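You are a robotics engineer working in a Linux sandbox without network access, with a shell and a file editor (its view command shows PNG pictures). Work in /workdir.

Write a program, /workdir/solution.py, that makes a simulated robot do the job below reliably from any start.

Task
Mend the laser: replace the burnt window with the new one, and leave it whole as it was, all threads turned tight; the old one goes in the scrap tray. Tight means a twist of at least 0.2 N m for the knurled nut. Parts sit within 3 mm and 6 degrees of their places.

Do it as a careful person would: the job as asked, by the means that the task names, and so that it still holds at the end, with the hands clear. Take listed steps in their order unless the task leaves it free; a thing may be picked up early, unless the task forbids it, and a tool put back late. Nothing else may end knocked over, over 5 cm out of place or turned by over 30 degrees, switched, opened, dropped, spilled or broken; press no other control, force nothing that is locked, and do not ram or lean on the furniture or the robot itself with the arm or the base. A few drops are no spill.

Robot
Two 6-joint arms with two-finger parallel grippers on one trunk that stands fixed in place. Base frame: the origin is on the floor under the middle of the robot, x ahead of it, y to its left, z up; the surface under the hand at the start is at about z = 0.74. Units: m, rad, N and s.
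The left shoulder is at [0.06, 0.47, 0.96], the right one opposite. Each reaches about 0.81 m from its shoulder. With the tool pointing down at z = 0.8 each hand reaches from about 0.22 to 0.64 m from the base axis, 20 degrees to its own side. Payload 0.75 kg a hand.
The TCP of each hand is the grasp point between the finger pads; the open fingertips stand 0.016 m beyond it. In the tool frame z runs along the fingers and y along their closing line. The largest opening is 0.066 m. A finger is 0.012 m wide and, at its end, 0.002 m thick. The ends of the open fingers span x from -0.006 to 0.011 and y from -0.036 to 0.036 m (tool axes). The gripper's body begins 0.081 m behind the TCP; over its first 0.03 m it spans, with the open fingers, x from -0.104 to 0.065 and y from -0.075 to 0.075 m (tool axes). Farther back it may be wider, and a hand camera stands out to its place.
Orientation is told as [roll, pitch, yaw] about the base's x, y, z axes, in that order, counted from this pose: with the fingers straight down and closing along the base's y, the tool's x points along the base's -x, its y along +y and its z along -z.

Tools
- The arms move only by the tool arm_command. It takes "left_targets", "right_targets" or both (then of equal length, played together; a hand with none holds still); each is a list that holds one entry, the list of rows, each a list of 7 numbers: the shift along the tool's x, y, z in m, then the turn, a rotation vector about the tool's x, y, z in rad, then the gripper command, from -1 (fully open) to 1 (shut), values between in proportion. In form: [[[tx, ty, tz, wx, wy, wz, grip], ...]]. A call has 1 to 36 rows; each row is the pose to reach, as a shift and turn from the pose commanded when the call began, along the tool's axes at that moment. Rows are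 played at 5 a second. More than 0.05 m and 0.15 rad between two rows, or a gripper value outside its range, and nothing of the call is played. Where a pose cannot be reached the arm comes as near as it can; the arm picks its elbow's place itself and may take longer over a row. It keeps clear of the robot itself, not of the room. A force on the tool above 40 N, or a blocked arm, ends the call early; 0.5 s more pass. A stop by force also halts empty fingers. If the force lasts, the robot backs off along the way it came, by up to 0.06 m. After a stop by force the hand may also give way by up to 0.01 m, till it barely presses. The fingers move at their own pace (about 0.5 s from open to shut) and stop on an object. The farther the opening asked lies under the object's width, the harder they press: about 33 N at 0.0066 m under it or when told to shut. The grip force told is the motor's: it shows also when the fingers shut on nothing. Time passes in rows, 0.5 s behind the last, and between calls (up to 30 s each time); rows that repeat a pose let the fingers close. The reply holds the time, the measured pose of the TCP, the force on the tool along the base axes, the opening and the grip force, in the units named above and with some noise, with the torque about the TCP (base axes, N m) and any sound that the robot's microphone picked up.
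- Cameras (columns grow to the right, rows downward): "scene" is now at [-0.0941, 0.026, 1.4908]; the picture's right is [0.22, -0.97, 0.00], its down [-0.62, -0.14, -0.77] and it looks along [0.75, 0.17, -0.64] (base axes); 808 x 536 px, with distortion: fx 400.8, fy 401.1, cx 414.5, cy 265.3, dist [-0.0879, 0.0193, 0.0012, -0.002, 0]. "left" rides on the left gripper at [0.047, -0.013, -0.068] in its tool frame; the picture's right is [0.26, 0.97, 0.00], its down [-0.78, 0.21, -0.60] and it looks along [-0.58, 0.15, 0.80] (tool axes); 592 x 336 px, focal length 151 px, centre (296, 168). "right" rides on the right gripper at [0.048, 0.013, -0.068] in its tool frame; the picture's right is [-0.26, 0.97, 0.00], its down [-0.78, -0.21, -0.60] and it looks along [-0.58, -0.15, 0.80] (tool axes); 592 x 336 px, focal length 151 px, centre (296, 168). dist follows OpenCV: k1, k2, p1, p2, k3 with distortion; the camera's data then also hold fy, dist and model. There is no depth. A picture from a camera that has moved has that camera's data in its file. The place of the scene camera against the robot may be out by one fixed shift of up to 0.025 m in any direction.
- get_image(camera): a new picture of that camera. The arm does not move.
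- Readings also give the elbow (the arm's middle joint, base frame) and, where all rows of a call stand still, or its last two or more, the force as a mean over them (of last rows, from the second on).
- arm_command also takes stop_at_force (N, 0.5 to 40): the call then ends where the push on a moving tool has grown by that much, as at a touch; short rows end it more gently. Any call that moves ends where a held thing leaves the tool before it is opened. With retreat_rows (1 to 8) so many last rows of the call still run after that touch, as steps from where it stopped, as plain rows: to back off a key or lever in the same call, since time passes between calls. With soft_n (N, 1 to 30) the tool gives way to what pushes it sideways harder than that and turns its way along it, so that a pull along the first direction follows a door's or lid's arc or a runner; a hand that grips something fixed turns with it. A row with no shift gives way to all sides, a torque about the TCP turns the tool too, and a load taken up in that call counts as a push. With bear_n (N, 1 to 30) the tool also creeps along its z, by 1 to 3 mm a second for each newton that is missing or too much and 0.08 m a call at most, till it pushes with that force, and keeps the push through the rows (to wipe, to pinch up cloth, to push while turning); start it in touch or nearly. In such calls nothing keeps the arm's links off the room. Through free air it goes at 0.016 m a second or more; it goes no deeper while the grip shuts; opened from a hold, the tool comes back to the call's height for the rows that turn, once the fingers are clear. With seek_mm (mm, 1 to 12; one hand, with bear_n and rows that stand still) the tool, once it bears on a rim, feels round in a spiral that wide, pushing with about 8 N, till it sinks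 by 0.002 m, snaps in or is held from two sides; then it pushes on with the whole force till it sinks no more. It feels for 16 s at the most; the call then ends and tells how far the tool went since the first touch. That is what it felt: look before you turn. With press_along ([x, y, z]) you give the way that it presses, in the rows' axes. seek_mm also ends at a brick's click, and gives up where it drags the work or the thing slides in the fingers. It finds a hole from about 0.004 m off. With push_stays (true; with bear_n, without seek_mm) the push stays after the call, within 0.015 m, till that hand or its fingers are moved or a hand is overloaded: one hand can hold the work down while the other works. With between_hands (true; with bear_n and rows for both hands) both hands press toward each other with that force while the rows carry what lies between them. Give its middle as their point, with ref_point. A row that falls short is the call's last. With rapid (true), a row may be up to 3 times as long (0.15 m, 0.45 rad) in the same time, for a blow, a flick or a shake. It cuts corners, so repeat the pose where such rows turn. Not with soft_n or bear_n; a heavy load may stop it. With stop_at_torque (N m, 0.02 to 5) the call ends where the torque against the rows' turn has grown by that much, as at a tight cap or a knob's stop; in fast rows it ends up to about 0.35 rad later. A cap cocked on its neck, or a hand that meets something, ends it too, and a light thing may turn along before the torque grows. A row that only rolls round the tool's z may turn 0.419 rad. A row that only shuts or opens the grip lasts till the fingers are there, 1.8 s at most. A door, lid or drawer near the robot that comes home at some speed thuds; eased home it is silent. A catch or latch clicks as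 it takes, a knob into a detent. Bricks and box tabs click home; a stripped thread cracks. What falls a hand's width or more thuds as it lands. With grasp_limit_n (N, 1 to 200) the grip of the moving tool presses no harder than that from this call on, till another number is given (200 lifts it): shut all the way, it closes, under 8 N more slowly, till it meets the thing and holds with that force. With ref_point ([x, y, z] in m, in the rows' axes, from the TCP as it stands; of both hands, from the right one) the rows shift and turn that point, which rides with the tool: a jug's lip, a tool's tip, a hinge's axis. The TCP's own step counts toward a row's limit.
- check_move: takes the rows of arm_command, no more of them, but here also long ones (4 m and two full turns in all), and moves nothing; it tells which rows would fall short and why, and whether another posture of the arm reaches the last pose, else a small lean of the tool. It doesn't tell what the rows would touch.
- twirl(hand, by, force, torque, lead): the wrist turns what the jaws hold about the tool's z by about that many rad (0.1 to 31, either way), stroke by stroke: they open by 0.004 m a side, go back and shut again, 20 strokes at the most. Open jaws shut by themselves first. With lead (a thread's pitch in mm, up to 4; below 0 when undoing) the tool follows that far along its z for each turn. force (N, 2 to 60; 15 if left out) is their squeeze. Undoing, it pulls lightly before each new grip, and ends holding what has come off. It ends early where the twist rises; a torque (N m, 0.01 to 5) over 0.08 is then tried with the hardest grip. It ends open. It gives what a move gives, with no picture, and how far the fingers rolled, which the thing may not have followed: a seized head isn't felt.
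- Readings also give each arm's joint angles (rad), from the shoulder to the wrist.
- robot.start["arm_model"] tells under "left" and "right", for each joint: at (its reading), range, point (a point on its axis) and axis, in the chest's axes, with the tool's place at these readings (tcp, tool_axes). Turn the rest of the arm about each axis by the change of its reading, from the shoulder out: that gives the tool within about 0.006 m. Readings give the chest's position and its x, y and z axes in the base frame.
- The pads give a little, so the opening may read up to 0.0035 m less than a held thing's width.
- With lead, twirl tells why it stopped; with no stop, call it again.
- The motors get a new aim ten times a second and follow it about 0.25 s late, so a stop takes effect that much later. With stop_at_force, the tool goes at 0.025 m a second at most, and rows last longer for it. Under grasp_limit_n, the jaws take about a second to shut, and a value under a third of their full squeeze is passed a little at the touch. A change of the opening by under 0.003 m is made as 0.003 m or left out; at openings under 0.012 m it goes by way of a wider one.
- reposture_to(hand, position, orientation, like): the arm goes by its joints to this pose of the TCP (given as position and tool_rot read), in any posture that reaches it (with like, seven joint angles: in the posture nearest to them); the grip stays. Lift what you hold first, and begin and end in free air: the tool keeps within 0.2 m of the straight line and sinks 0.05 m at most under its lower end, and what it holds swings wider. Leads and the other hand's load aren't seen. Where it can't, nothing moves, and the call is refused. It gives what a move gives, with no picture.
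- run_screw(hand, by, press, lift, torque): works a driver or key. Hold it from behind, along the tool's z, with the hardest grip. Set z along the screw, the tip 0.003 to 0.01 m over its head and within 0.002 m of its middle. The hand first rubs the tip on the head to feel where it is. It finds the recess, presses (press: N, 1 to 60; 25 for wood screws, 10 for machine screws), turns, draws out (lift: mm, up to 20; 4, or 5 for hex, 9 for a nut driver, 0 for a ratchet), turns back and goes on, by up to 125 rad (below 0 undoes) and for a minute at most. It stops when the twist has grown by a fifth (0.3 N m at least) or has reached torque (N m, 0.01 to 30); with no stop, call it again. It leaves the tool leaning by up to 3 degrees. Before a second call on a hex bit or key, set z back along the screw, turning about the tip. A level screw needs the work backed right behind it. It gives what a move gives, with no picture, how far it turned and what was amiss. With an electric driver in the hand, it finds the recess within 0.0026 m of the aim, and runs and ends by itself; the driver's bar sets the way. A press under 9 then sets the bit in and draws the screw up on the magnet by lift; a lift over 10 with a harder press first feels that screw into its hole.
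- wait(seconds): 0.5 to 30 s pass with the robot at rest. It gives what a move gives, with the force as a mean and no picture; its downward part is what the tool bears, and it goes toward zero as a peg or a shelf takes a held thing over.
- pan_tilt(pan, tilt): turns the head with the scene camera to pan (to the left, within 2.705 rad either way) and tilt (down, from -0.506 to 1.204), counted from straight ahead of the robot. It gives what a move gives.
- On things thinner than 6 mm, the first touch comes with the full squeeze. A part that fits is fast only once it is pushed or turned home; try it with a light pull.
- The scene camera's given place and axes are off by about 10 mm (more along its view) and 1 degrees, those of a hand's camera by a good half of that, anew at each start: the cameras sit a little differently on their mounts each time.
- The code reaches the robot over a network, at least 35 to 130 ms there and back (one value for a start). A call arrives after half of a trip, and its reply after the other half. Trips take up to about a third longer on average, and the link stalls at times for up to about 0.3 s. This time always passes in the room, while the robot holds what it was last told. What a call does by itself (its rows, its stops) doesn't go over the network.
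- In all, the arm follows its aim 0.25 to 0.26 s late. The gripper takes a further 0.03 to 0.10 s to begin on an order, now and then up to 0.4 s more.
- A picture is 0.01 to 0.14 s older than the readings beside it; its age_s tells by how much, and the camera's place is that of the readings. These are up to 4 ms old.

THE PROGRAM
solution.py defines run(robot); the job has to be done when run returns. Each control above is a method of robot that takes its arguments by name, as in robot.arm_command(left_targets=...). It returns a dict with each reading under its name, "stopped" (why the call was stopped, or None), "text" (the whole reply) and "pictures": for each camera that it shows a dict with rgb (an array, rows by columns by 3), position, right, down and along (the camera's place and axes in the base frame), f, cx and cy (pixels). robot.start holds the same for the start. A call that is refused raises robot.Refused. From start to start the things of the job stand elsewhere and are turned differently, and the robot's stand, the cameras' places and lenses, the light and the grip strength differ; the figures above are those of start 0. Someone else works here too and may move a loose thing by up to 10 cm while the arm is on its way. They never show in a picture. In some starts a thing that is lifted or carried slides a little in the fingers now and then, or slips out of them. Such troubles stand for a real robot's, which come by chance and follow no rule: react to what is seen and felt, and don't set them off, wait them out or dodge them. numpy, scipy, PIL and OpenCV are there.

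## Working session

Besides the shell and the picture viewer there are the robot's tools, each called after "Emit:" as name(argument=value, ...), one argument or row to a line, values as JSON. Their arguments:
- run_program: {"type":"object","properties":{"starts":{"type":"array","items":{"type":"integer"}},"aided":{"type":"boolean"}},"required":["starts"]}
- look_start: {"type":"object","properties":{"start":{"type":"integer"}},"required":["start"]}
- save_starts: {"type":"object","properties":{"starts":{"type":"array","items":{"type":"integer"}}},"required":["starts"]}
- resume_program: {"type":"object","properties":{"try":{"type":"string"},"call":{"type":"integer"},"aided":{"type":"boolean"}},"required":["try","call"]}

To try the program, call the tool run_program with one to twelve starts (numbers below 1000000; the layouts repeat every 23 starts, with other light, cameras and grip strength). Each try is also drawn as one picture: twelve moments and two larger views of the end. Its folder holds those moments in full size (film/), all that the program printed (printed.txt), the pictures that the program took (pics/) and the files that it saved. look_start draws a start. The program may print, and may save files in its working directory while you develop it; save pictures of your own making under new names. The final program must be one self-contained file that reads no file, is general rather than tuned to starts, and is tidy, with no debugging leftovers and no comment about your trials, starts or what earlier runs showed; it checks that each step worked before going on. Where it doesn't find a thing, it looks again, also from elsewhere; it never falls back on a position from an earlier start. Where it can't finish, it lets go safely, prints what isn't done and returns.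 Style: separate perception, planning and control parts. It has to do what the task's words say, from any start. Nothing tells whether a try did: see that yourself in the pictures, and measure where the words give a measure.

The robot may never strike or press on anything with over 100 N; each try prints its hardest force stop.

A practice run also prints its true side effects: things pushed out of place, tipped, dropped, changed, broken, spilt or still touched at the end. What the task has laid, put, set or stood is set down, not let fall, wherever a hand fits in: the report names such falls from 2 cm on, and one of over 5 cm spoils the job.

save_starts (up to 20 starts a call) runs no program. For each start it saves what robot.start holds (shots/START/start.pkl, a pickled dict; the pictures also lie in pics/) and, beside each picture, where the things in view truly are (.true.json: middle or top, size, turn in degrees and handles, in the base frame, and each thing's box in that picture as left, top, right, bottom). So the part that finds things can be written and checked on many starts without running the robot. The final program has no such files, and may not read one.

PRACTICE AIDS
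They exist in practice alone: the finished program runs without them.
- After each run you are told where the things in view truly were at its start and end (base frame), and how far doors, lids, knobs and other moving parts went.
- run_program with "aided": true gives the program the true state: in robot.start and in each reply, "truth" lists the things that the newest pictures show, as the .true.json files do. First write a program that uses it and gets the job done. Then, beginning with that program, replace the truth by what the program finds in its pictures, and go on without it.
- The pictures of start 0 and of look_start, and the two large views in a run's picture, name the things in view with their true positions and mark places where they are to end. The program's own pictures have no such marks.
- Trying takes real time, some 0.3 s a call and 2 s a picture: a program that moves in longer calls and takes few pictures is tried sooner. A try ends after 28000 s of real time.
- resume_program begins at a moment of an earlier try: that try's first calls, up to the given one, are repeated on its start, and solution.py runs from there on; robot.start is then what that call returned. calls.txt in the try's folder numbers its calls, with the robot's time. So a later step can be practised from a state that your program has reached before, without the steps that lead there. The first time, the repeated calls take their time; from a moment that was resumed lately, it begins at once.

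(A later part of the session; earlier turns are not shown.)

```bash
cd /workdir; cat dev/src/g_hand.py
```

```text
# ======================================================================
# Control: what a hand does with the parts
# ======================================================================

class Hand:
    """An arm with its camera; load is the part in its fingers, hold that part's pose in the tool frame."""

    HEADROOM = 28 * MM
    STROKE = 3.1
    STROKE_OPENING = 38 * MM
    TIGHT, TIGHT_ENOUGH = 0.43, 0.3

    def __init__(self, robot, side, bench):
        self.arm, self.bench = Arm(robot, side), bench
        self.eye, self.sign = Eye(robot, self.arm), self.arm.chain.sign
        self.load, self.hold = None, np.eye(4)

    # ---- getting about

    def _go(self, goal, pace=0.01, **limits):
        self.arm.glide(goal, pace)
        return self.arm.settle(goal, **limits)

    def _aloft(self, T):
        """The pose, raised so that the hand and its load clear everything on the table."""
        lowest = (T @ self.hold)[2, 3] if self.load else T[2, 3] - FINGERTIP[2] - 8 * MM
        return shifted(T, UP * max(self.bench.top + self.HEADROOM - lowest, 0))

    def rise(self):
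        start = shifted(self.arm.aimed, UP * (self.arm.tool[2, 3] - self.arm.aimed[2, 3]))
        way = self._aloft(start)[2, 3] - start[2, 3]
        if way > 0.045:
            self.arm.glide(shifted(start, UP * 0.025), 0.008)
        if way > 0.008:
            self.arm.glide(shifted(start, UP * way), 0.02)

    def travel(self, goal):
        """Goes up, over and down to a pose."""
        if apart(self.arm.tool, goal) > 0.02 or np.linalg.norm(gap(self.arm.tool, goal)[1]) > 0.3:
            self.rise()
            self.arm.glide(self._aloft(goal))
        if abs(self.arm.aimed[2, 3] - goal[2, 3]) > MM or apart(self.arm.aimed, goal) > MM:
            self.arm.glide(goal, 0.02)

    def rest(self):
        """Goes aside, out of the other arm's way and of the scene camera's sight."""
        place = (0.29, self.sign * 0.42, 1.05)
        goal = pose(place, self.arm.aimed[:3, :3]) if self.load else hand_pose(place, 0)
        if apart(self.arm.tool, goal) > 0.03:
            self.travel(goal)

    # ---- looking

    def calibrate(self):
        self.arm.open_to(FULL_OPENING)
        for x, y, yaw in ((0.32, 0.25, 0), (0.33, 0.38, 0), (0.3, 0.2, 0.8), (0.3, 0.3, -0.8)):
            self.travel(hand_pose((x, self.sign * y, TABLE_Z + 0.12), self.sign * yaw, (0, 0.25, 0)))
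            if self.eye.calibrate():
                return
        raise Trouble("a hand's camera does not show its fingers")

    def lookout(self, T, swing=0.0):
        """A pose from which the camera has a free sight of the place of T."""
        away = (T[:3, 3] - self.arm.chain.shoulder)[:2]
        place = self.arm.chain.shoulder[:2] + unit(away) * np.clip(np.linalg.norm(away), 0.3, 0.59)
        return hand_pose((*place, TABLE_Z + 0.215), np.arctan2(away[1], away[0]) + self.sign * np.pi / 2 + swing)

    def get_bearings(self):
        """Learns how the readings differ from the truth, from two sightings of the laser that agree."""
        arm, nozzle, beliefs = self.arm, self.bench.nozzle, []
        for swing in (0, 0.6, -0.6, 1.1, -1.1, 0.3):
            self.travel(self.lookout(self.bench.laser, self.sign * swing))
            view = self.eye.view()
            for seen in Overview(view).search(NOZZLE, nozzle.seat[2, 3], 1):
                if apart(seen, nozzle.pose) < 0.07:
                    shift = pose(nozzle.pose[:3, 3] - seen[:3, 3])
                    arm.believe(shift @ arm.tool)
                    view.correct(shift)
            if self.eye.sight(view, self.bench.laser_things(), 0.05, 0.009, tries=10):
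                belief = pose(arm.offset, arm.twist)
                misses = (gap(belief, other) for other in beliefs)
                if any(np.linalg.norm(shift) < 6 * MM and np.linalg.norm(spin) < 2 * DEG for shift, spin in misses):
                    return
                beliefs.append(belief)
        raise Trouble("a hand's camera does not find the laser")

    def look_from(self, T):
        """The view from a pose, set right by the laser where that is near."""
        self.arm.open_to(FULL_OPENING)
        self.travel(T)
        return self._sight(0.01, 6 * MM, needed=False) if apart(T, self.bench.laser) < 0.2 else self.eye.view()

    def _check_hold(self):
        """Measures how the load sits in the fingers; returns the view that shows it."""
        kind, tool, view = self.load.kind, self.arm.tool, self.eye.view()
        if abs(self.arm.opening - kind.width) > 4 * MM:
            raise Slipped("it is not in the fingers")
        doubt = np.array([0.012, 0.002, 0.001, 0.5 * MM, 2 * MM, 3 * MM] if kind is NUT else
                         [0.06, 0.015, 0.015, MM, 3 * MM, 3 * MM])
        for widening, least in ((1, 0.55), (3, 0.55), (1, 0.42)):
            seen = fit_thing(view, kind.shape, tool @ self.hold, doubt * widening, 4 * widening, least)
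            if seen is not None:
                self.hold = inverse(tool) @ seen
                view.screens += swollen([(kind.shape, seen)], 1.5 * MM)
                return view
        raise Trouble("it does not show between the fingers")

    def _view(self):
        return self._check_hold() if self.load else self.eye.view()

    def _sight(self, angle=0.012, distance=2.5 * MM, without=None, needed=True):
        """Corrects the hand's pose by the laser, and measures the hold on its load."""
        # Seen from above, the seams between the plates crowd together and would mislead the fit.
        view, buried = self._view(), self.bench.buried()
        view.screens += [(plate.kind.shape, plate.pose) for plate in buried]
        things = self.bench.laser_things(self.load, without, *buried)
        if not self.eye.sight(view, things, angle, distance) and needed:
            if not self.eye.sight(view, things, 2 * angle, 2 * distance, 6):
                raise Trouble("the laser does not show under the hand")
        return view

    def _find(self, part, distance, angle):
        """Measures the pose of a part near where it was last seen."""
        view = self._view()
        view.screens += self.bench.laser_things(part)
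        if not follow(view, part, distance, angle):
            raise Trouble(f"the {part.name} is not where it was")
        return view

    def sees_seated(self, part):
        """Whether a part sits in its place on the laser, or a nut at least on its stud."""
        seat = self.bench.seat(part)
        guess = shifted(seat, UP * 3 * MM * (part.kind is NUT))
        self.travel(self._aloft(self._over(part)))
        view = self.eye.view()
        view.screens += [(part.kind.shape, guess)]
        self.eye.sight(view, self.bench.laser_things(part), 0.012, 3 * MM)
        view.screens.pop()
        seen = fit_thing(view, part.kind.shape, guess, [0.02, 0.02, 0.005, MM, MM, 4 * MM])
        return (seen is not None and Overview(view).shows(part.kind, seen) and apart(seen, seat) < 4 * MM
                and abs(seen[2, 3] - guess[2, 3]) < (7 if part.kind is NUT else 4) * MM and tilt_of(seen) < 5 * DEG)

    def _over(self, part):
        """The tool's pose on a part in its seat."""
        if part.kind is NUT:
            return stroke_pose(self.arm, self.bench.seat(part)[:3, 3], -1)
        return self.bench.seat(part) @ plate_grip(part.kind, self.sign)

    # ---- gripping and letting go

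    def _grip(self, part, goal, opening):
        """Shuts the fingers on a part, at the right height and on nothing else."""
        arm = self.arm
        for highest in np.array([2.3, 3 if part.seated else 4, 3 if part.seated else 5]) * MM:
            self._go(goal, 0.005, height=MM)
            if -2 * MM < arm.tool[2, 3] - goal[2, 3] < highest and apart(arm.tool, goal) < 4 * MM:
                arm.open_to(0)
                if abs(arm.opening - part.kind.width) < 2.5 * MM and -2.3 * MM < arm.tool[2, 3] - goal[2, 3] < highest:
                    self.load, self.hold = part, squared(inverse(arm.tool) @ part.pose)
                    arm.bear(part.kind.mass)
                    return
                too_wide = arm.opening > part.kind.width + 2.5 * MM
                arm.open_to(opening)
                goal = shifted(goal, UP * 1.5 * MM * too_wide)
            arm.glide(backed(goal, 0.012), 0.005)
        raise Trouble(f"the fingers do not get a hold of the {part.name}")

    def let_go(self, opening=FULL_OPENING):
        self.load = None
        self.arm.open_to(opening)
        self.arm.bear(0)

    def holds(self):
        return self.load is not None and abs(self.arm.opening - self.load.kind.width) < 4 * MM

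    def _carrying(self, P):
        """The tool's pose that puts the load at P."""
        return P @ inverse(self.hold)

    def _touch_down(self, goal):
        """Sinks past a pose until the load is stopped; tells how far over it that is."""
        arm, hanging = self.arm, self.arm.force[2]
        with suppress(Blocked):
            for depth in np.arange(3, 16, 3) * MM:
                arm.glide(shifted(goal, -UP * depth), 0.003, BLOCKED)
                short = arm.tool[2, 3] - goal[2, 3] + depth
                if short > (3.5 if depth > 4 * MM else 7) * MM or short > 2.5 * MM and arm.force[2] > hanging + 17:
                    break
        return arm.tool[2, 3] - goal[2, 3]

    # ---- on the table

    def _close_in(self, part, grip, opening):
        """Brings the hand to just short of its pose on a loose part; tells whether it has room to go on.

        On the way it measures that part and whatever lies close to the fingers.
        """
        arm, bench, expected = self.arm, self.bench, part.pose
        arm.open_to(opening)
        self.travel(backed(part.pose @ grip, 0.08))
        if clearance([(BODY_BULK, bench.laser)], approach(part.pose @ grip, opening)) < bench.CLOSE:
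            self._sight(0.004, 6 * MM, needed=False)
        view = self._find(part, 10 * MM, 0.08)
        view.screens += [(part.kind.shape, part.pose)]
        for other in bench.neighbours(part, approach(part.pose @ grip, opening)):
            follow(view, other, 8 * MM, 0.04)
        T, moved = part.pose @ grip, apart(part.pose, expected) > 0.015
        if clearance(bench.solids(part), approach(T, opening)) < 0 or moved and not bench.hand_fits(arm, part, T, opening, 0):
            return False
        self._go(backed(T, 0.03), near=3 * MM, height=4 * MM)
        self._find(part, 3 * MM, 0.02)
        return True

    def pick(self, part, grip):
        """Picks up a loose part, unless a close look shows that the grip will not do."""
        opening = self.bench.opening(self.arm, part, part.pose, grip)
        part.tried.append(part.pose @ grip)
        if not self._close_in(part, grip, opening):
            return
        self._grip(part, part.pose @ grip, opening)
        if part.kind is not NUT and apart(part.pose, self.bench.laser) < 0.01:
            return self.slide_off()
        self.arm.glide(shifted(self.arm.tool, UP * 0.02), 0.005)
        self._check_hold()
        part.pose, part.tried = None, []

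    def topple(self, part, behind, shift):
        """Pushes over a plate that stands on its edge."""
        arm, grip = self.arm, inverse(part.pose) @ behind
        if self._close_in(part, grip, Bench.PRESS_OPENING):
            behind = part.pose @ grip
            self._go(behind, 0.006, near=3 * MM, height=2.5 * MM)
            part.pose = level_pose((*(part.pose[:3, 3] + shift / 2)[:2], TABLE_Z), yaw_of(part.pose))
            arm.glide(shifted(behind, shift), 0.005, BLOCKED)
            arm.glide(backed(shifted(behind, shift), 0.04), 0.008)

    def drag(self, part, press, shift):
        """Draws a plate along the table with the fingertips on its top."""
        arm, grip = self.arm, inverse(part.pose) @ press
        if not self._close_in(part, grip, Bench.PRESS_OPENING):
            return
        self._go(shifted(part.pose @ grip, UP * 5 * MM), 0.005, near=2 * MM, height=2.5 * MM)
        self._touch_down(part.pose @ grip)
        pressing = shifted(part.pose @ grip, UP * (arm.tool[2, 3] - (part.pose @ grip)[2, 3] - 8 * MM))
        part.pose = shifted(part.pose, shift)
        arm.glide(shifted(pressing, shift), 0.005, BLOCKED)
        arm.glide(backed(part.pose @ grip, 0.03), 0.008)

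    def lay(self, spot):
        """Sets the load down at a pose and lets go; sees that it stays there if it stands upright."""
        part, arm = self.load, self.arm
        self.travel(shifted(self._carrying(spot), UP * 0.03))
        self._check_hold()
        self._go(shifted(self._carrying(spot), UP * 0.01), near=3 * MM, height=4 * MM)
        if self._touch_down(self._carrying(spot)) > 8 * MM:
            raise Trouble(f"something lies under the {part.name}")
        part.pose, goal = settled(pose((*(arm.tool @ self.hold)[:2, 3], spot[2, 3]), spot[:3, :3])), self._carrying(spot)
        self.let_go(part.kind.width + Bench.ROOMY[0])
        arm.glide(backed(goal, 0.045), 0.008)
        if upright(part.pose):
            self._find(part, 5 * MM, 0.04)

    def lay_in_tray(self):
        tray, grip = self.bench.tray, inverse(self.hold)

        def spot():
            middle = level_pose((*tray.pose[:2, 3], TABLE_Z + TRAY_FLOOR), yaw_of(tray.pose))
            for P in sorted((middle, middle @ HALF_TURN), key=lambda P: self.arm.chain.stretch(P @ grip)):
                if self.arm.reaches(P @ grip, stretch=0.6):
                    return P
            raise Trouble("the scrap tray is out of reach")
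        self.travel(shifted(self._carrying(spot()), UP * 0.055))
        self._find(tray, 8 * MM, 0.05)
        self.lay(spot())

    # ---- plates on the studs

    def lift_off(self, part):
        """Takes a plate off the studs."""
        arm, goal = self.arm, self._over(part)
        arm.open_to(FULL_OPENING)
        self.travel(self._aloft(goal))
        self._sight(0.025, 5 * MM)
        self._go(shifted(goal, UP * 0.022), near=2 * MM, height=3 * MM)
        if not Overview(self._sight()).shows(part.kind, part.pose):
            raise Trouble(f"the {part.name} is not on the laser")
        self._grip(part, goal, FULL_OPENING)
        self._check_hold()
        self.slide_off()

    def slide_off(self):
        """Draws the held plate straight up until it is clear of the studs."""
        part, arm = self.load, self.arm
        P = arm.tool @ self.hold
        seat = self.bench.seat_for(part, inverse(self.hold), arm)
        clear, height, steps = TABLE_Z + STUD_TOP + 8 * MM, P[2, 3], 0
        while P[2, 3] < clear:
            height, steps = min(height + 0.01, P[2, 3] + 0.016), steps + 1
            if steps > 12:
                raise Trouble(f"the {part.name} sticks on the studs")
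            arm.glide(self._carrying(shifted(seat, UP * (height - seat[2, 3]))), 0.003, GUIDED)
            P = arm.tool @ self.hold
            if P[2, 3] >= clear:
                self._check_hold()
                P = arm.tool @ self.hold
        part.seated, part.pose = False, None

    def _line_up_plate(self, goal_at):
        """Brings a plate over the studs; goal_at gives the tool's pose for a height of its underside.

        The laser is sighted from beside it, where the plate does not hide it.
        """
        aside = np.array([-0.035, 0, 0])
        self.travel(self._aloft(shifted(goal_at(STUD_TOP + 0.03), aside)))
        self._check_hold()
        self._go(shifted(goal_at(STUD_TOP + 0.02), aside), near=3 * MM, height=4 * MM)
        self._sight(0.02, 4 * MM)
        self._go(shifted(goal_at(STUD_TOP + 0.012), aside / 2), 0.005, near=2 * MM, height=3 * MM)
        self._sight(0.008, 1.5 * MM, needed=False)
        self._go(goal_at(STUD_TOP + 0.008), 0.005, near=1.2 * MM, height=2.5 * MM)
        self._sight(0.003, MM, needed=False)

    def _landings(self, goal_at):
        """Yields the aims for setting the load on the studs' tips: their middle, then round that.

        Before each one the load hangs just over the tips. Where it has come
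        down beside its aim, the next aim allows for that.
        """
        arm, name = self.arm, self.load.name
        around, drift = ring_marks((0, 0, 0), 1.3 * MM, 6)[0], np.zeros(3)
        for aside in (*np.zeros((3, 3)), *around[::2], *around[1::2]):
            def aim_at(height, by=aside - drift):
                return shifted(goal_at(height), by)
            self._go(aim_at(STUD_TOP + 3.5 * MM), 0.003, near=0.7 * MM, height=2 * MM)
            yield aim_at
            drift = drift + 0.5 * (gap(goal_at(STUD_TOP) @ self.hold, arm.tool @ self.hold)[0] - aside) * (1, 1, 0)
            arm.glide(aim_at(STUD_TOP + 5 * MM), 0.004, BLOCKED)
        raise Trouble(f"the {name} does not go onto the studs")

    def put_on(self):
        """Threads the held plate onto the studs and lowers it into its seat."""
        part, arm = self.load, self.arm
        seat = self.bench.seat_for(part, inverse(self.hold), arm)

        def goal_at(height):
            return self._carrying(shifted(seat, UP * (height - part.seat[2, 3])))
        self._line_up_plate(goal_at)
        for aim_at in self._landings(goal_at):
            arm.glide(aim_at(STUD_TOP - 4 * MM), 0.002, GUIDED)
            if arm.tool[2, 3] > aim_at(STUD_TOP - 4.5 * MM)[2, 3]:
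                arm.glide(aim_at(STUD_TOP - 9 * MM), 0.003, BLOCKED)
            self._check_hold()
            P = arm.tool @ self.hold
            if carry(P, [(0, -STUD_Y, 0), (0, STUD_Y, 0)])[:, 2].max() < TABLE_Z + STUD_TOP - 3 * MM:
                break
        for height in np.arange(P[2, 3] - TABLE_Z - 8 * MM, part.seat[2, 3] + 2 * MM, -8 * MM):
            arm.glide(goal_at(height), 0.003, GUIDED)
            if arm.tool[2, 3] > goal_at(height)[2, 3] + 9 * MM:
                raise Trouble(f"the {part.name} sticks on the studs")
        self._check_hold()
        goal = goal_at(part.seat[2, 3])
        if self._touch_down(goal) > 4 * MM:
            raise Trouble(f"the {part.name} does not go down to its seat")
        part.seated, part.pose = True, seat
        self.let_go()
        arm.glide(shifted(goal, UP * 0.025), 0.008)
        if not self.sees_seated(part):
            raise Trouble(f"the {part.name} does not sit right")

    # ---- nuts on the studs

    def _on_nut(self, nut, way):
        """The tool's pose for a stroke on a nut, which rises half a millimetre with each half turn."""
        return stroke_pose(self.arm, self.bench.seat(nut)[:3, 3] + UP * min(nut.half_turns, 10) * 0.5 * MM, way)

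    def _come_over(self, nut, way):
        self.arm.open_to(50 * MM)
        self.travel(self._aloft(self._on_nut(nut, way)))
        self._sight(0.02, 4 * MM)
        self._go(shifted(self._on_nut(nut, way), UP * 0.025), near=2 * MM, height=3 * MM)
        self._sight()
        self._go(self._on_nut(nut, way), 0.006)

    def _bite(self, nut, way):
        """Shuts the fingers on a nut for the next stroke."""
        self.arm.settle(self._on_nut(nut, way), 1.5 * MM, 2.2 * MM, rounds=5)
        self.arm.open_to(0)
        if abs(self.arm.opening - NUT.width) > 3 * MM:
            raise Trouble(f"the fingers miss the {nut.name}")

    def _comes_free(self, height, pull):
        """Whether the gripped nut rises from a height by more than its thread allows, if need be under a light pull."""
        arm, free = self.arm, height + 2.2 * MM
        start = shifted(arm.aimed, UP * (arm.tool[2, 3] - arm.aimed[2, 3]))
        if arm.tool[2, 3] > free or not pull:
            return arm.tool[2, 3] > free
        with suppress(Blocked):
            arm.glide(shifted(start, UP * 7 * MM), 0.004, BLOCKED, 0)
        if arm.tool[2, 3] > free:
            return True
        with suppress(Blocked):
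            arm.glide(start, 0.005, BLOCKED, 0)
        return False

    def unscrew(self, nut):
        arm = self.arm
        self._come_over(nut, -1)
        for _ in range(24):
            self._bite(nut, -1)
            height = arm.tool[2, 3]
            arm.spin(-self.STROKE)
            nut.half_turns += 1
            if nut.half_turns > 8 and self._comes_free(height, nut.half_turns > 10):
                pads = (arm.tool @ inverse(FROM_PADS))[:3, 3]
                self.load, self.hold = nut, squared(inverse(arm.tool) @ pose(pads - UP * NUT_PADS))
                arm.glide(shifted(arm.aimed, UP * 0.03), 0.004, GUIDED)
                self._check_hold()
                nut.seated, nut.pose = False, None
                return
            arm.open_to(self.STROKE_OPENING)
            arm.spin(self.STROKE)
        raise Trouble(f"the {nut.name} does not come off")

    def _sight_stud(self, view, nut):
        """Sets the aim right by the stud itself, for the plates lie on the studs with some play."""
        seat, plates = self.bench.seat(nut), self.bench.plates
        view.screens += [(plate.kind.shape, plate.pose) for plate in plates]
        seen = fit_thing(view, STUD_END, seat, [1e-4] * 3 + [1.2 * MM, 1.2 * MM, 0.1 * MM])
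        if seen is not None:
            shift = pose(seat[:3, 3] - seen[:3, 3])
            self.arm.believe(shift @ self.arm.tool)
            for plate in plates:
                plate.pose = shift @ plate.pose

    def _line_up_nut(self, goal_at):
        """Brings a nut over its stud; goal_at gives the tool's pose for a height of its underside."""
        self.travel(self._aloft(goal_at(STUD_TOP + 0.03)))
        self._go(goal_at(STUD_TOP + 0.03), near=4 * MM, height=5 * MM)
        self._sight_stud(self._sight(0.02, 4 * MM), self.load)
        self._go(goal_at(STUD_TOP + 0.012), 0.005, near=2 * MM, height=3 * MM)
        self._sight(0.015, 3 * MM)
        self._go(goal_at(STUD_TOP + 0.006), 0.005, near=1.2 * MM, height=2.5 * MM)
        self._sight(0.008, 1.2 * MM)

    def start_nut(self):
        """Sets the held nut on its stud and gives it the first half turn."""
        nut, arm = self.load, self.arm
        stud = self.bench.seat(nut)[:3, 3] - UP * nut.seat[2, 3]

        def goal_at(height):
            T = stroke_pose(arm, stud + UP * height, 1)
            return shifted(T, stud + UP * height - (T @ self.hold)[:3, 3])
        self._line_up_nut(goal_at)
        for aim_at in self._landings(goal_at):
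            arm.glide(aim_at(STUD_TOP - 3 * MM), 0.0015, BLOCKED, 0.04)
            self._touch_down(aim_at(THREAD_START))
            self._sight(0.008, 1.5 * MM)
            P = arm.tool @ self.hold
            if P[2, 3] < TABLE_Z + THREAD_START + 2.5 * MM and apart(P, self.bench.seat(nut)) < 3.5 * MM:
                break
        arm.spin(self.STROKE, 0.2)
        nut.seated, nut.pose, nut.half_turns = True, self.bench.seat(nut), 12
        self.let_go(self.STROKE_OPENING)
        arm.spin(-self.STROKE)

    def _twist_home(self):
        """Turns a nut that has met resistance on in small steps; tells whether it got tight."""
        twists = [0.0]
        while len(twists) < 20 and twists[-1] < self.TIGHT:
            self.arm.spin(0.05)
            twists.append(self.arm.twisting)
            if len(twists) > 6 and twists[-1] < twists[-6] + 0.04:
                break
        return twists[-1] > self.TIGHT_ENOUGH

    def tighten(self, nut):
        arm = self.arm
        if apart(arm.tool, nut.pose) > 8 * MM or arm.tool[2, 3] > self._on_nut(nut, 1)[2, 3] + 0.01:
            self._come_over(nut, 1)
        for _ in range(24):
            self._bite(nut, 1)
            start = arm.aim[ROLL]
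            tight = not arm.spin(self.STROKE, 0.2, stop_at_torque=0.15) and self._twist_home()
            nut.half_turns = 0 if tight else max(nut.half_turns - 1, 0)
            arm.open_to(50 * MM if tight else self.STROKE_OPENING)
            if tight:
                return self._check_nut(nut)
            arm.spin(-abs(arm.aim[ROLL] - start))
        raise Trouble(f"the {nut.name} does not get tight")

    def _check_nut(self, nut):
        """Sees that a tight nut is right down on the nozzle."""
        self.arm.glide(shifted(self.arm.aimed, UP * 0.025), 0.008)
        view = self._sight(without=nut)
        seen = fit_thing(view, NUT.shape, nut.pose, [0.01, 0.01, 0.001, 0.7 * MM, 0.7 * MM, 3 * MM])
        if seen is None or seen[2, 3] > nut.pose[2, 3] + 3.5 * MM:
            raise Trouble(f"the {nut.name} is not down on the nozzle")
```

```bash
cd /workdir; cat dev/src/h_job.py; cat dev/rl.py; cat dev/ev.sh dev/tr.sh dev/t_state.py
```

```text
# ======================================================================
# The job
# ======================================================================

class Job:
    """Takes the steps in their order, and takes one again when it has not worked out."""

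    TRIES = 6

    def __init__(self, robot):
        self.robot, self.bench, self.scout = robot, Bench(), Scout(robot)
        self.hands = [Hand(robot, side, self.bench) for side in ("left", "right")]
        bench = self.bench
        self.steps = [("lay the new window ready", self.lay_ready, bench.new)]
        self.steps += [(f"take off the {part.name}", self.take_off, part) for part in (*bench.nuts, bench.nozzle, bench.block)]
        self.steps += [("put the burnt window into the scrap tray", self.scrap, bench.burnt)]
        self.steps += [(f"put on the {part.name}", self.put_on, part) for part in (bench.new, bench.block, bench.nozzle)]
        self.steps += [(f"screw the {nut.name} tight", self.screw_on, nut) for nut in bench.nuts]
        self.steps += [("leave the burnt window in the scrap tray", self.check_scrap, bench.burnt)]

    def run(self):
        try:
            self.prepare()
            while self.steps:
                self.persist(*self.steps[0])
                self.steps.pop(0)
            print("The laser is mended, and the burnt window lies in the scrap tray.")
        except (Trouble, self.robot.Refused) as trouble:
            print(f"Stopped: {trouble}. Not done: " + "; ".join(step[0] for step in self.steps) + ".")
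        for hand in self.hands:
            self.clear_away(hand)

    # ---- knowing where things are

    def prepare(self):
        bench = self.bench
        for hand in self.hands:
            hand.arm.anchor()
            hand.rest()
        bench.place_laser(self.scout.find_laser(bench.laser_things(), bench.nozzle.seat))
        first = self.fitter(bench.nozzle)
        for hand in sorted(self.hands, key=lambda hand: hand is first):
            hand.calibrate()
            self.alone(hand).get_bearings()
        shift = pose((*-first.arm.offset[:2], 0))
        bench.place_laser(shift @ bench.laser)
        self.scout.error = shift @ self.scout.error
        for hand in self.hands:
            hand.arm.believe(shift @ hand.arm.tool)
        for part in (bench.tray, bench.new):
            self.search(part)

    def survey(self):
        for hand in self.hands:
            hand.rest()
        view = self.scout.view()
        self.bench.bare = Overview(view).bare_table()
        return view

    def hand_views(self, part, P, heights):
        """Views of a place from the empty hands, the nearer one first."""
        for hand in self.nearest_first(P):
            for T in () if hand.load else self.bench.hovers(hand.arm, part, P, heights):
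                yield self.alone(hand).look_from(T)

    def views(self, part, last):
        """The hands' views of the last known place of a part, and of those hidden from the scene camera."""
        x, y = self.bench.laser[:2, 3]
        places = [last[:2, 3], (0.26, 0.15), (0.26, -0.15), (x + 0.07, y - 0.12), (x + 0.07, y + 0.13), (0.4, 0.42), (0.4, -0.42)]
        for P in sorted((pose((*place, TABLE_Z)) for place in places), key=lambda P: apart(P, last)):
            yield from itertools.islice(self.hand_views(part, P, (0.2, 0.26)), 1)

    def inspect(self, part, guess):
        """How surely a part lies near a guess, in whatever way, and its pose. A nut has to show in two views."""
        views, fits, best = [], [], (0.0, None)
        for view in itertools.islice(self.hand_views(part, guess, (0.1, 0.15, 0.22)), 3):
            view.screens += self.bench.things(part)
            views.append(view)
            fits += fit_fallen(view, part, guess, self.bench.laser, self.bench.flats(part))
            best = max(((agreement(views, T) if part.kind is NUT else score, T) for score, T in fits),
                       key=lambda fit: fit[0], default=best)
            if best[0] > 0.74 and len(views) > (part.kind is NUT):
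                break
        return best

    def search(self, part, last=None):
        """Finds out where a part lies; one that was lost over the laser may lie on top of that."""
        bench, inspected = self.bench, []
        heights = (0, bench.stack, STUD_TOP) if last is not None and apart(last, bench.laser) < 0.12 else (0,)
        last, scene, best = bench.laser if last is None else last, self.survey(), (0.55, None)
        for view in itertools.chain([scene], self.views(part, last)):
            earlier = part.without if view is scene else None
            for guess, trust in suspects(view, earlier, part, bench.things(part, bench.tray), heights, last):
                in_the_air = guess[2, 3] > TABLE_Z and apart(guess, bench.laser) > 0.075
                known = trust < 1 and any(np.linalg.norm(gap(guess, other)[0]) < 0.02 for other in inspected)
                if in_the_air or known or unchanged(scene, part.without, part, guess, 0.1 if view is scene else 0.7):
                    continue
                score, seen = self.inspect(part, guess) if trust < 1 else (0.0, guess)
                best = max(best, (score + trust, seen), key=lambda fit: fit[0])
                inspected.append(guess)
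                if best[0] > 0.6:
                    part.pose = best[1]
                    return
        if best[1] is None:
            raise Trouble(f"the {part.name} is nowhere to be seen")
        part.pose = best[1]

    # ---- who does what

    def nearest_first(self, P):
        return sorted(self.hands, key=lambda hand: hand.arm.chain.radius(P) - 0.02 * hand.sign)

    def fitter(self, part):
        """The hand that is nearest to a part's seat."""
        return self.nearest_first(self.bench.seat(part))[0]

    def alone(self, hand):
        for other in self.hands:
            if other is not hand:
                other.rest()
        return hand

    def holder(self, part):
        return next((hand for hand in self.hands if hand.load is part), None)

    def laser_grip(self, part, P):
        """A grip on a part at P with which its fitter can also put it on the studs."""
        return next(self.bench.grips(self.fitter(part).arm, part, P, self.bench.suits_laser), None)

    def any_grip(self, part, P, suits=lambda part, grip: True):
        """A hand that can get at a part at P, and its grip: the nearer hand, unless the other can turn a nut farther."""
        choices = [(hand, grip) for hand in self.nearest_first(P)
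                   for grip in itertools.islice(self.bench.grips(hand.arm, part, P, suits), 1)]
        return min(choices, key=lambda choice: round(least_tilt(part.kind, choice[1])), default=None)

    def draw_out(self, part):
        """Pushes a plate over, or draws it aside, so that a hand can get at it."""
        for hand in self.nearest_first(part.pose) if part.kind is not NUT else ():
            for behind, shift in self.bench.topples(hand.arm, part) if on_edge(part.pose) else ():
                return self.alone(hand).topple(part, behind, shift)
            for press, shift in () if on_edge(part.pose) else self.bench.drags(hand.arm, part):
                if self.any_grip(part, shifted(part.pose, 0.7 * shift)):
                    return self.alone(hand).drag(part, press, shift)
        raise Trouble(f"no hand can get at the {part.name}")

    def get_hold(self, part):
        """The hand that holds a part, after picking it up if need be."""
        for _ in range(5):
            if self.holder(part):
                return self.holder(part)
            choice = self.any_grip(part, part.pose)
            if choice:
                self.alone(choice[0]).pick(part, choice[1])
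            else:
                self.draw_out(part)
                self.search(part, part.pose)
        raise Trouble(f"no hand gets a hold of the {part.name}")

    def reserved(self):
        """The spots that the heavy plates will need when they come off."""
        bench, taken = self.bench, []
        for plate in (plate for plate in (bench.nozzle, bench.block) if plate.seated):
            fitter = self.fitter(plate)
            spots = bench.spots(fitter.arm, plate, plate_grip(plate.kind, fitter.sign), taken)
            taken = taken + [(plate.half, spot) for spot in itertools.islice(spots, 1)]
        return taken

    def leads_on(self, part, P):
        """Whether its fitter can take a part from P, or the next grip there turns a fallen nut a stage farther."""
        def turns(_, grip):
            return least_tilt(NUT, grip) < tilt_of(P) - 0.9
        if upright(P):
            return self.laser_grip(part, P) is not None
        return self.any_grip(part, P, turns) is not None and turns(part, self.any_grip(part, P)[1])

    def park(self, hand):
        """Sets a hand's load down on the table, as upright as it can."""
        part, grip = hand.load, inverse(hand.hold)
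        for attitude in ways_down(part.kind, grip):
            for reserved in (self.reserved(), []):
                for spot in self.bench.spots(hand.arm, part, grip, reserved, self.fitter(part) is not hand, attitude):
                    if self.leads_on(part, settled(spot)):
                        return hand.lay(spot)
        raise Trouble(f"there is no room for the {part.name}")

    def is_ready(self, part):
        return self.bench.on_table(part) and self.laser_grip(part, part.pose) is not None

    def make_ready(self, part):
        """Moves a loose part by way of the table until its fitter can take it."""
        for _ in range(5):
            if not self.holder(part) and self.is_ready(part):
                return
            self.park(self.get_hold(part))
            if not upright(part.pose):
                self.search(part, part.pose)
        raise Trouble(f"the {part.name} lies awkwardly")

    def fetch(self, part):
        """Gets a loose part into the hand that fits it."""
        fitter = self.fitter(part)
        for _ in range(4):
            if fitter.load is not part or not self.bench.suits_laser(part, inverse(fitter.hold)):
                self.make_ready(part)
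                self.alone(fitter).pick(part, self.laser_grip(part, part.pose))
            if fitter.load is part:
                part.without = self.scout.view()
                return fitter
        raise Trouble(f"the fingers have no room at the {part.name}")

    # ---- the steps

    def lay_ready(self, part):
        """Moves a part within reach of its fitter, unless the whole laser is still in the way."""
        if self.holder(part) or self.any_grip(part, part.pose):
            self.make_ready(part)
        self.survey()

    def take_off(self, part):
        if part.seated:
            part.without, hand = self.scout.view(), self.alone(self.fitter(part))
            hand.unscrew(part) if part.kind is NUT else hand.lift_off(part)
        self.make_ready(part)

    def scrap(self, part):
        if part.seated:
            self.alone(self.fitter(part)).lift_off(part)
        if self.holder(part) or not self.bench.in_tray(part):
            self.get_hold(part).lay_in_tray()

    def put_on(self, part):
        if not part.seated:
            self.fetch(part).put_on()

    def screw_on(self, nut):
        if not nut.seated:
            self.fetch(nut).start_nut()
        self.alone(self.fitter(nut)).tighten(nut)

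    def check_scrap(self, part):
        if not self.holder(part):
            self.search(self.bench.tray)
            self.search(part, part.pose)
        self.scrap(part)

    # ---- when a step has not worked out

    def persist(self, name, step, part):
        for attempt in range(self.TRIES):
            try:
                if attempt:
                    self.recover(part)
                return step(part)
            except Trouble as trouble:
                if attempt == self.TRIES - 1:
                    raise
                print(f"Could not yet {name}: {trouble}.")

    def recover(self, part):
        """Gets the hands into free air and finds out where the part is now."""
        bench, hand = self.bench, self.holder(part)
        if hand and hand.holds():
            if apart(hand.arm.tool @ hand.hold, bench.seat(part)) < 0.01 and part.kind is not NUT:
                hand.slide_off()
            part.seated, part.pose = False, None
            if apart(hand.arm.tool, bench.laser) > 0.1:
                self.search(bench.tray)
            return
        last = hand.arm.tool if hand else part.pose
        for hand in self.hands:
            hand.let_go()
            hand.rise()
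        if last is None or apart(last, bench.laser) < 0.1:
            part.seated = self.alone(self.fitter(part)).sees_seated(part)
        if part.seated:
            part.pose = bench.seat(part)
        else:
            part.pose = last
            self.search(bench.tray)
            self.search(part, last)
            scene = self.scout.view()
            for other in bench.loose(part, bench.tray):
                if apart(other.pose, part.pose) < 0.2 and not unchanged(scene, part.without, other, other.pose):
                    with suppress(Trouble):
                        self.search(other, other.pose)

    def clear_away(self, hand):
        """Sets down whatever is still held, and takes the hand away."""
        for move in (lambda: hand.holds() and self.park(hand), hand.let_go, hand.rest):
            try:
                move()
            except (Trouble, self.robot.Refused) as trouble:
                print(f"While clearing away: {trouble}.")


def run(robot):
    Job(robot).run()
"""offline replay helpers: exec with the current model"""
import glob, pickle, zlib, base64, json, os
from PIL import Image, ImageDraw
src = ''.join(open(f).read() for f in sorted(glob.glob('/workdir/dev/src/*.py')))
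exec(src)
np.set_printoptions(precision=2, suppress=True, linewidth=200)
def load(run):
    P = pickle.load(open(f'/workdir/runs/{run}/pics.pkl', 'rb'))
    files = [f for f in sorted(glob.glob(f'/workdir/runs/{run}/pics/*.png'), key=lambda f: int(os.path.basename(f).split('_')[0])) if not os.path.basename(f).startswith('000')]
    files = files[len(files)-len(P):] if len(files) > len(P) else files
    for p, f in zip(P, files): p['file'] = f
    return P
def pic(p):
    return dict(p['pic'], rgb=np.array(Image.open(p['file']).convert('RGB')))
def state(run, n):
    fs = sorted(glob.glob(f'/workdir/runs/{run}/state*.py'), key=lambda f: int(f.split('_')[-1][:-3]))
    f = [f for f in fs if int(f.split('_')[-1][:-3]) >= n] or fs[-1:]
    d = {}; exec(open(f[0]).read(), d)
    return pickle.loads(zlib.decompress(base64.b64decode(d['STATE'])))
def reading(p):
    s = p['cam']
    return pose(p['read'][s+'_position'], Rotation.from_euler('xyz', p['read'][s+'_tool_rot']).as_matrix() @ TOOL_DOWN)
def draw(view, things, out=None, crop=None, scale=4, more=()):
    im = Image.fromarray(view.rgb); im = im.resize((im.width*scale, im.height*scale), Image.BICUBIC); d = ImageDraw.Draw(im)
    for th, col in [(things, (0, 255, 0))] + [(m, (255, 0, 0)) for m in more]:
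        for x, y in (view.project(view.marks(th)[0]) + 0.5) * scale: d.ellipse((x-1, y-1, x+1, y+1), fill=col)
    if crop == 'auto':
        at = view.project(view.marks(things)[0]); c = (at.min(0)+at.max(0))/2; h = max((at.max(0)-at.min(0)).max()/2+12, 40)
        crop = (*(c-h), *(c+h)); im = im.crop([int(v*scale) for v in crop]).resize((400, 400), Image.BICUBIC)
    elif crop: im = im.crop([v*scale for v in crop])
    if out: im.save(out)
    return im
def sheet(ims, out, cols=4):
    w = max(i.width for i in ims); h = max(i.height for i in ims)
    W = Image.new('RGB', (w*cols, h*((len(ims)+cols-1)//cols)))
    for k, i in enumerate(ims): W.paste(i, (w*(k % cols), h*(k//cols)))
    W.save(out)
def unraw(things):
    out = []
    for sh, T in things:
        if isinstance(sh, str): sh = getattr(globals()[sh], 'shape', globals()[sh])
        else:
            hs = []
            for c, pl in sh:
                h = Hull.__new__(Hull); h.corners, h.planes = c, pl; hs.append(h)
            sh = hs
        out.append((sh, T))
    return out
def fits(run):
    P = {p['n']: p for p in load(run)}
    F = pickle.load(open(f'/workdir/runs/{run}/fits.pkl', 'rb'))
    for f in F: f['p'] = P[max(n for n in P if n <= f['n'])]; f['name'] = f['things'][0][0]
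    return F
def fview(f): return View(pic(f['p']), f['camera'], unraw(f['screens']))
def fthings(f, motion=None): return [(s, (f['motion'] if motion is None else motion) @ T) for s, T in unraw(f['things'])]
def refit(f): return Fit(fview(f), unraw(f['things']), f['pivot'], f['doubt'], f['tries'])
def show(fs, out='/tmp/a.png', cols=4):
    ims = []
    for f in fs:
        im = draw(fview(f), fthings(f), crop='auto'); ImageDraw.Draw(im).text((3, 3), f"{f['n']} {f['name']} {f['score']:.2f}", fill=(255, 255, 0)); ims.append(im)
    sheet(ims, out, cols)
#!/bin/bash
# ev.sh RUN [pattern]: the events about a part
grep -n "DROP\|RECOVER\|TROUBLE\|^= inspect\|^= search\|  found\|^= pick\|^= lay\|^== STEP\|  held\|  touch\|  grip\|^= topple\|^= drag" /workdir/runs/$1/log.txt | grep -v "search scrap" | sed -E "s/ +/ /g; s/\[ /[/g; s/\.0([],])/\1/g; s/'[a-z ]{4}', //g; s/, / /g" | cut -c1-${W:-190}
#!/bin/bash
# tr.sh run k before [after]: log lines around the k-th TROUBLE
f=/workdir/runs/$1/log.txt; n=$(grep -n "TROUBLE" $f | sed -n "$2p" | cut -d: -f1)
sed -n "$((n-$3)),$((n+${4:-0}))p" $f | grep -v "^PRINT" | sed -E 's/ +/ /g; s/\[ /[/g; s/ T\[[^]]*\]//; s/ gf[0-9.]+//' | cut -c1-${W:-210}
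import sys; sys.path.insert(0,'/workdir')
from solution import *
import pickle, time, zlib, base64
np.set_printoptions(precision=3, suppress=True, linewidth=200)
class R: start=pickle.load(open('/workdir/shots/0/start.pkl','rb'))
def job(path):
    d={}; exec(open(path).read(),d); st=pickle.loads(zlib.decompress(base64.b64decode(d['STATE'])))
    j=Job(R); b=j.bench; b.place_laser(st['laser']); b.bare=np.unpackbits(st['bare'])[:190*420].reshape(190,420).astype(bool)
    for p,v in zip(b.parts,st['parts']): p.pose,p.seated,p.half_turns=v
    for h,(m,d) in zip(j.hands,st['hands']): h.eye.mount=m; h.arm.twist,h.arm.offset=d['twist'],d['offset']
    return j,b
```

```bash
cd /workdir; cat dev/dbg.py dev/dbg2.py; cat dev/ed.py; W=170 dev/ev.sh 052_start344 | tail -50
```

```text
import pickle, time
np.set_printoptions(precision=1, suppress=True, linewidth=220)
LOGF = open('log.txt', 'w')
def log(*a):
    LOGF.write(' '.join(str(x) for x in a)+'\n'); LOGF.flush()
PICS = []
class Spy:
    def __init__(s, robot):
        s._r = robot; s.start = robot.start; s.Refused = robot.Refused; s.n = 0; s.last = robot.start; s.truth = robot.start.get('truth')
    def __getattr__(s, name):
        f = getattr(s._r, name)
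        def call(**k):
            s.n += 1
            try: r = f(**k)
            except Exception as e:
                log(f'#{s.n} {name} REFUSED', e); raise
            if r.get('truth'): s.truth = r['truth']
            if name == 'get_image':
                log(f'#{s.n} image', k['camera'])
                PICS.append(dict(n=s.n, cam=k['camera'], pic={a: b for a, b in r['pictures'][k['camera']].items() if a != 'rgb'}, read={a: b for a, b in s.last.items() if a not in ('pictures', 'text', 'truth')}, truth=r.get('truth')))
                pickle.dump(PICS, open('pics.pkl', 'wb'))
                return r
            if 'left_position' not in r:
                log(f'#{s.n} {name}', r['text'][:300]); return r
            s.last = r
            side = k.get('hand') or ('right' if 'right_targets' in k else 'left')
            o = {a: b for a, b in k.items() if not a.endswith('targets') and a != 'hand'}
            rows = k.get(side + '_targets')
            mv = '' if not rows else f'{len(rows[0])}r {np.array(rows[0][-1][:3])*1000} g{rows[0][-1][6]:.2f}'
            extra = [l for l in r['text'].split('\n') if l and not l.startswith(('time_s', 'left_', 'right_', 'chest', 'head', 'left joints', 'right joints', 'stopped', 'stops so far'))]
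            g = lambda n: np.array(r[f'{side}_{n}'])
            log(f"#{s.n} t{r['time_s']:.0f} {name[:3]} {side[0]} {mv} {o or ''} p{g('position')*1000} r{np.degrees(g('tool_rot'))} F{g('wrist_force')} T{(g('wrist_torque')*100).round()} w{g('width')*1000:.1f} gf{g('gripper_force')}", r['stopped'] or '', extra or '')
            return r
        return call

def _wrap(cls, name, show):
    f = getattr(cls, name)
    def g(self, *a, **k):
        n = SPY[0].n
        try: r = f(self, *a, **k)
        except Trouble as e:
            if not getattr(e, 'told', 0): e.told = 1; log(f'!! TROUBLE in {name}: {e}')
            raise
        try: s = show(self, r, SPY[0].n-n, *a, **k)
        except Exception as e: s = f'SHOWFAIL {name} {e}'
        if s: log(s)
        return r
    setattr(cls, name, g)
SPY = []
def _tr(part=None):
    return [(t['name'][:4], (np.array(t['centre'])*1000).round().tolist(), t['yaw'], t['tilt']) for t in SPY[0].truth or [] if 'centre' in t and (part is None or t['name'].split()[-1] == part.name.split()[-1])]
_P = lambda T: None if T is None else f'{T[:3,3]*1000} {turn_of(T[:3,:3])/DEG}'
_wrap(Fit, '__init__', lambda s, r, n, *a, **k: f'   fit {s.score:.2f} {s.count} ' + (f'{s.change[:3]/DEG} {s.change[3:]*1000}' if s.count else ''))
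_wrap(Eye, 'sight', lambda s, r, n, *a, **k: f'  sight {r} twist {turn_of(s.arm.twist)/DEG} offset {s.arm.offset*1000}')
_wrap(Arm, 'settle', lambda s, r, n, g, *a, **k: f'  settle {r} {n} {gap(s.tool, g)[0]*1000} {gap(s.tool, g)[1]/DEG} st {s.chain.stretch(s.reading):.3f}')
_wrap(Hand, '_check_hold', lambda s, r, n, *a: f'  held {_P(s.arm.tool @ s.hold)} in {s.hold[:3,3]*1000} {_tr(s.load)}')
_wrap(Hand, '_sight', lambda s, r, n, *a, **k: s.load and f'  toseat {gap(s.bench.seat(s.load), s.arm.tool @ s.hold)[0]*1000} tilt {tilt_of(s.arm.tool @ s.hold)/DEG:.1f}')
_wrap(Hand, '_find', lambda s, r, n, p, *a: f'  found {_P(p.pose)} {_tr(p)}')
_wrap(Hand, '_touch_down', lambda s, r, n, *a: f'  touch {r*1000:.1f} {n}')
_wrap(Hand, '_comes_free', lambda s, r, n, *a: f'  free {r} {n}')
_wrap(Hand, '_twist_home', lambda s, r, n, *a: f'  twist {r} {n} {s.arm.twisting:.2f}')
_wrap(Hand, '_grip', lambda s, r, n, p, g, o: f'  grip {s.arm.opening*1000:.1f} {gap(s.arm.tool, g)[0]*1000} {n}')
_wrap(Hand, 'sees_seated', lambda s, r, n, *a: f'  seated {r}')
_wrap(Job, 'inspect', lambda s, r, n, p, g: f"= inspect {_P(g)} -> {r[0]:.2f} {_P(r[1])} {_tr(p)}")
_wrap(Job, 'search', lambda s, r, n, p, *a: f'= search {p.name} {_P(p.pose)} {_tr(p)}')
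for _n in 'calibrate get_bearings topple drag pick lay lay_in_tray lift_off put_on unscrew start_nut tighten'.split():
    _wrap(Hand, _n, lambda s, r, n, *a, _n=_n: f'= {_n} {s.arm.side} done in {n}')
FITS = []
_NAMES = {id(v): k for k, v in dict(BODY=BODY, NUT=NUT.shape, NOZZLE=NOZZLE.shape, BLOCK=BLOCK.shape, WINDOW=WINDOW.shape, TRAY=TRAY.shape, STUD_END=STUD_END, FALLEN_NUT=FALLEN_NUT).items()}
def _raw(things): return [(_NAMES.get(id(sh)) or [(s.corners, s.planes) for s in sh if hasattr(s, 'planes')], T) for sh, T in things]
def _keep(s, r, n, *a, **k):
    if s.things:
        FITS.append(dict(n=SPY[0].n, camera=s.view.camera, screens=_raw(s.view.screens), things=_raw(s.things), pivot=s.pivot, doubt=s.doubt, tries=a[4] if len(a) > 4 else 4, score=s.score, motion=s.motion))
        pickle.dump(FITS, open('fits.pkl', 'wb'))
_wrap(Fit, '__init__', _keep)
def _dump(job, failed=False):
    b = job.bench
    state = dict(without=[p.without and job.steps[0][2] is p and cv2.imencode('.jpg', p.without.rgb, [cv2.IMWRITE_JPEG_QUALITY, 93])[1].tobytes() for p in b.parts], failed=failed, loads=[(h.load and b.parts.index(h.load), h.hold) for h in job.hands], steps=len(job.steps), laser=b.laser, bare=np.packbits(b.bare), error=job.scout.error, parts=[(p.pose, p.seated, p.half_turns) for p in b.parts],
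                 hands=[(h.eye.mount, {k: getattr(h.arm, k) for k in 'twist offset order aim sag play grip mass'.split()}) for h in job.hands])
    import zlib, base64
    open(f'state{len(job.steps):02d}_{SPY[0].n}.py', 'w').write('STATE=' + repr(base64.b64encode(zlib.compress(pickle.dumps(state)))) + '\n')
def _restore(job):
    import zlib, base64
    s = pickle.loads(zlib.decompress(base64.b64decode(STATE))); b = job.bench
    b.laser = s['laser']; b.bare = np.unpackbits(s['bare'])[:190*420].reshape(190, 420).astype(bool); job.scout.error = s['error']
    for p, v in zip(b.parts, s['parts']): p.pose, p.seated, p.half_turns = v
    for h, (m, d) in zip(job.hands, s['hands']): h.eye.mount = m; h.arm.__dict__.update(d)
    job.steps[:] = job.steps[-s['steps']:]
    for h, (i, hold) in zip(job.hands, s.get('loads', ())): h.load, h.hold = i and b.parts[i], hold
    for p, w in zip(b.parts, s.get('without', ())):
        if w: v = job.scout.view(); p.without = View(dict(rgb=cv2.imdecode(np.frombuffer(w, np.uint8), 1), f=v.focal[0], fy=v.focal[1], cx=v.centre[0]+.5, cy=v.centre[1]+.5, dist=v.warp), v.camera)
    if s.get('failed'):
        name, step, part = job.steps[0]; first = [1]
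        def again(part):
            if first: first.pop(); raise Trouble('resumed')
            return step(part)
        job.steps[0] = (name, again, part)
_recover = Job.recover
def _r2(job, part):
    h = job.hands[0]
    with suppress(Trouble): h.arm._play([h.arm.order], [h.arm.grip])
    _dump(job, True); log(f'-- RECOVER state{len(job.steps):02d}_{SPY[0].n}')
    return _recover(job, part)
Job.recover = _r2
JOB = []
_persist = Job.persist
def _p2(job, name, step, part):
    h = job.hands[0]; h.arm._play([h.arm.order], [h.arm.grip])
    _dump(job); log(f'== STEP {job.steps[0][0]} t={SPY[0].last["time_s"]:.0f} real={time.time()-T0:.0f}')
    return _persist(job, name, step, part)
Job.persist = _p2
T0 = time.time()
if 'STATE' in globals(): Job.prepare = _restore
_print = print
def print(*a): log('PRINT', *a); _print(*a)
def run(robot):
    SPY.append(Spy(robot))
    JOB.append(Job(SPY[0]))
    try: (MAIN if 'MAIN' in globals() else Job.run)(JOB[0])
    except Exception:
        import traceback; t = traceback.format_exc(); log(t); _print('CRASH', t[-300:])
    log(f'== END real={time.time()-T0:.0f}')
def sub(f, a, b):
    p='/workdir/dev/src/'+f; s=open(p).read(); assert s.count(a)==1,(f,s.count(a),a); open(p,'w').write(s.replace(a,b))
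108: touch 0.7 2
113: found [301.2 -26.9 740.8] [0.1 -0. -0.1] []
114:= lay right done in 11
121:== STEP take off the left nut t=173 real=178
240: held [441.6 56.2 892.9] [0.3 0.5 -49.6] in [0. 0.2 28.2] []
253: held [403.6 427.6 772.2] [-0.1 -0.3 -0. ] in [0.2 0.3 27.6] []
258: touch 1.0 2
263: found [401.6 431.1 741.9] [0. 0. -0.] []
264:= lay left done in 16
266:== STEP take off the right nut t=341 real=374
377: held [441.8 -40.8 890. ] [-0. -0.5 46.1] in [-0.2 -0. 29. ] []
393: held [341.2 -149.1 772.7] [-0.4 -0.7 179.9] in [-0.7 -0.2 29.7] []
398: touch -0.5 2
403: found [342.4 -149.2 737.6] [0. 0. -180.] []
404:= lay right done in 19
406:== STEP take off the nozzle t=519 real=576
427: grip 44.0 [-0.6 0.4 0.8] 4
430: held [443.1 6.7 847.9] [-0.2 -0. -0.5] in [3. 0.4 17.6] []
437: held [443. 8.2 884.5] [1.6 1.1 -0.4] in [3. 0.4 17.6] []
449: held [335.8 316.9 773.8] [0.4 -0.7 -0.3] in [3.1 0.3 18.8] []
455: touch 3.5 1
460: found [329.5 318.1 743. ] [-0.2 1.7 -0.5] []
461:= lay left done in 16
463:== STEP take off the air jet block t=586 real=665
479:!! TROUBLE in lift_off: the air jet block is not on the laser
482:-- RECOVER state08_342
610:= inspect [312. 36. 740.] [0. 0. -40.] -> 0.77 [367.3 89. 763.5] [112.8 -38.5 99.4] []
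611:= search air jet block [367.3 89. 763.5] [112.8 -38.5 99.4] []
621:= search new window [303.9 -27.2 740. ] [0. 0. -1.5] []
630:!! TROUBLE in _find: the air jet block is not where it was
633:-- RECOVER state08_392
733:= inspect [315. 36. 740.] [0. 0. -35.] -> 0.76 [367.2 89.2 762.1] [113.6 -38.6 98.5] []
734:= search air jet block [367.2 89.2 762.1] [113.6 -38.6 98.5] []
744:= search new window [303.9 -27.2 740. ] [0. 0. -1.5] []
753:!! TROUBLE in _find: the air jet block is not where it was
756:-- RECOVER state08_431
856:= inspect [315. 36. 740.] [0. 0. -35.] -> 0.73 [368.1 87.8 763.3] [113.4 -38.8 98.6] []
857:= search air jet block [368.1 87.8 763.3] [113.4 -38.8 98.6] []
867:= search new window [303.9 -27.2 740. ] [0. 0. -1.5] []
876:!! TROUBLE in _find: the air jet block is not where it was
879:-- RECOVER state08_470
979:= inspect [315. 36. 740.] [0. 0. -35.] -> 0.76 [367. 88.8 763.3] [113.7 -38.8 98.8] []
980:= search air jet block [367. 88.8 763.3] [113.7 -38.8 98.8] []
990:= search new window [304. -27.2 740. ] [0. 0. -1.5] []
999:!! TROUBLE in _find: the air jet block is not where it was
1002:-- RECOVER state08_509
1102:= inspect [315. 36. 740.] [0. 0. -40.] -> 0.75 [367.8 87.9 762.8] [113.7 -38.2 98.2] []
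1103:= search air jet block [367.8 87.9 762.8] [113.7 -38.2 98.2] []
1113:= search new window [303.9 -27.2 740. ] [0. 0. -1.5] []
1122:!! TROUBLE in _find: the air jet block is not where it was
```

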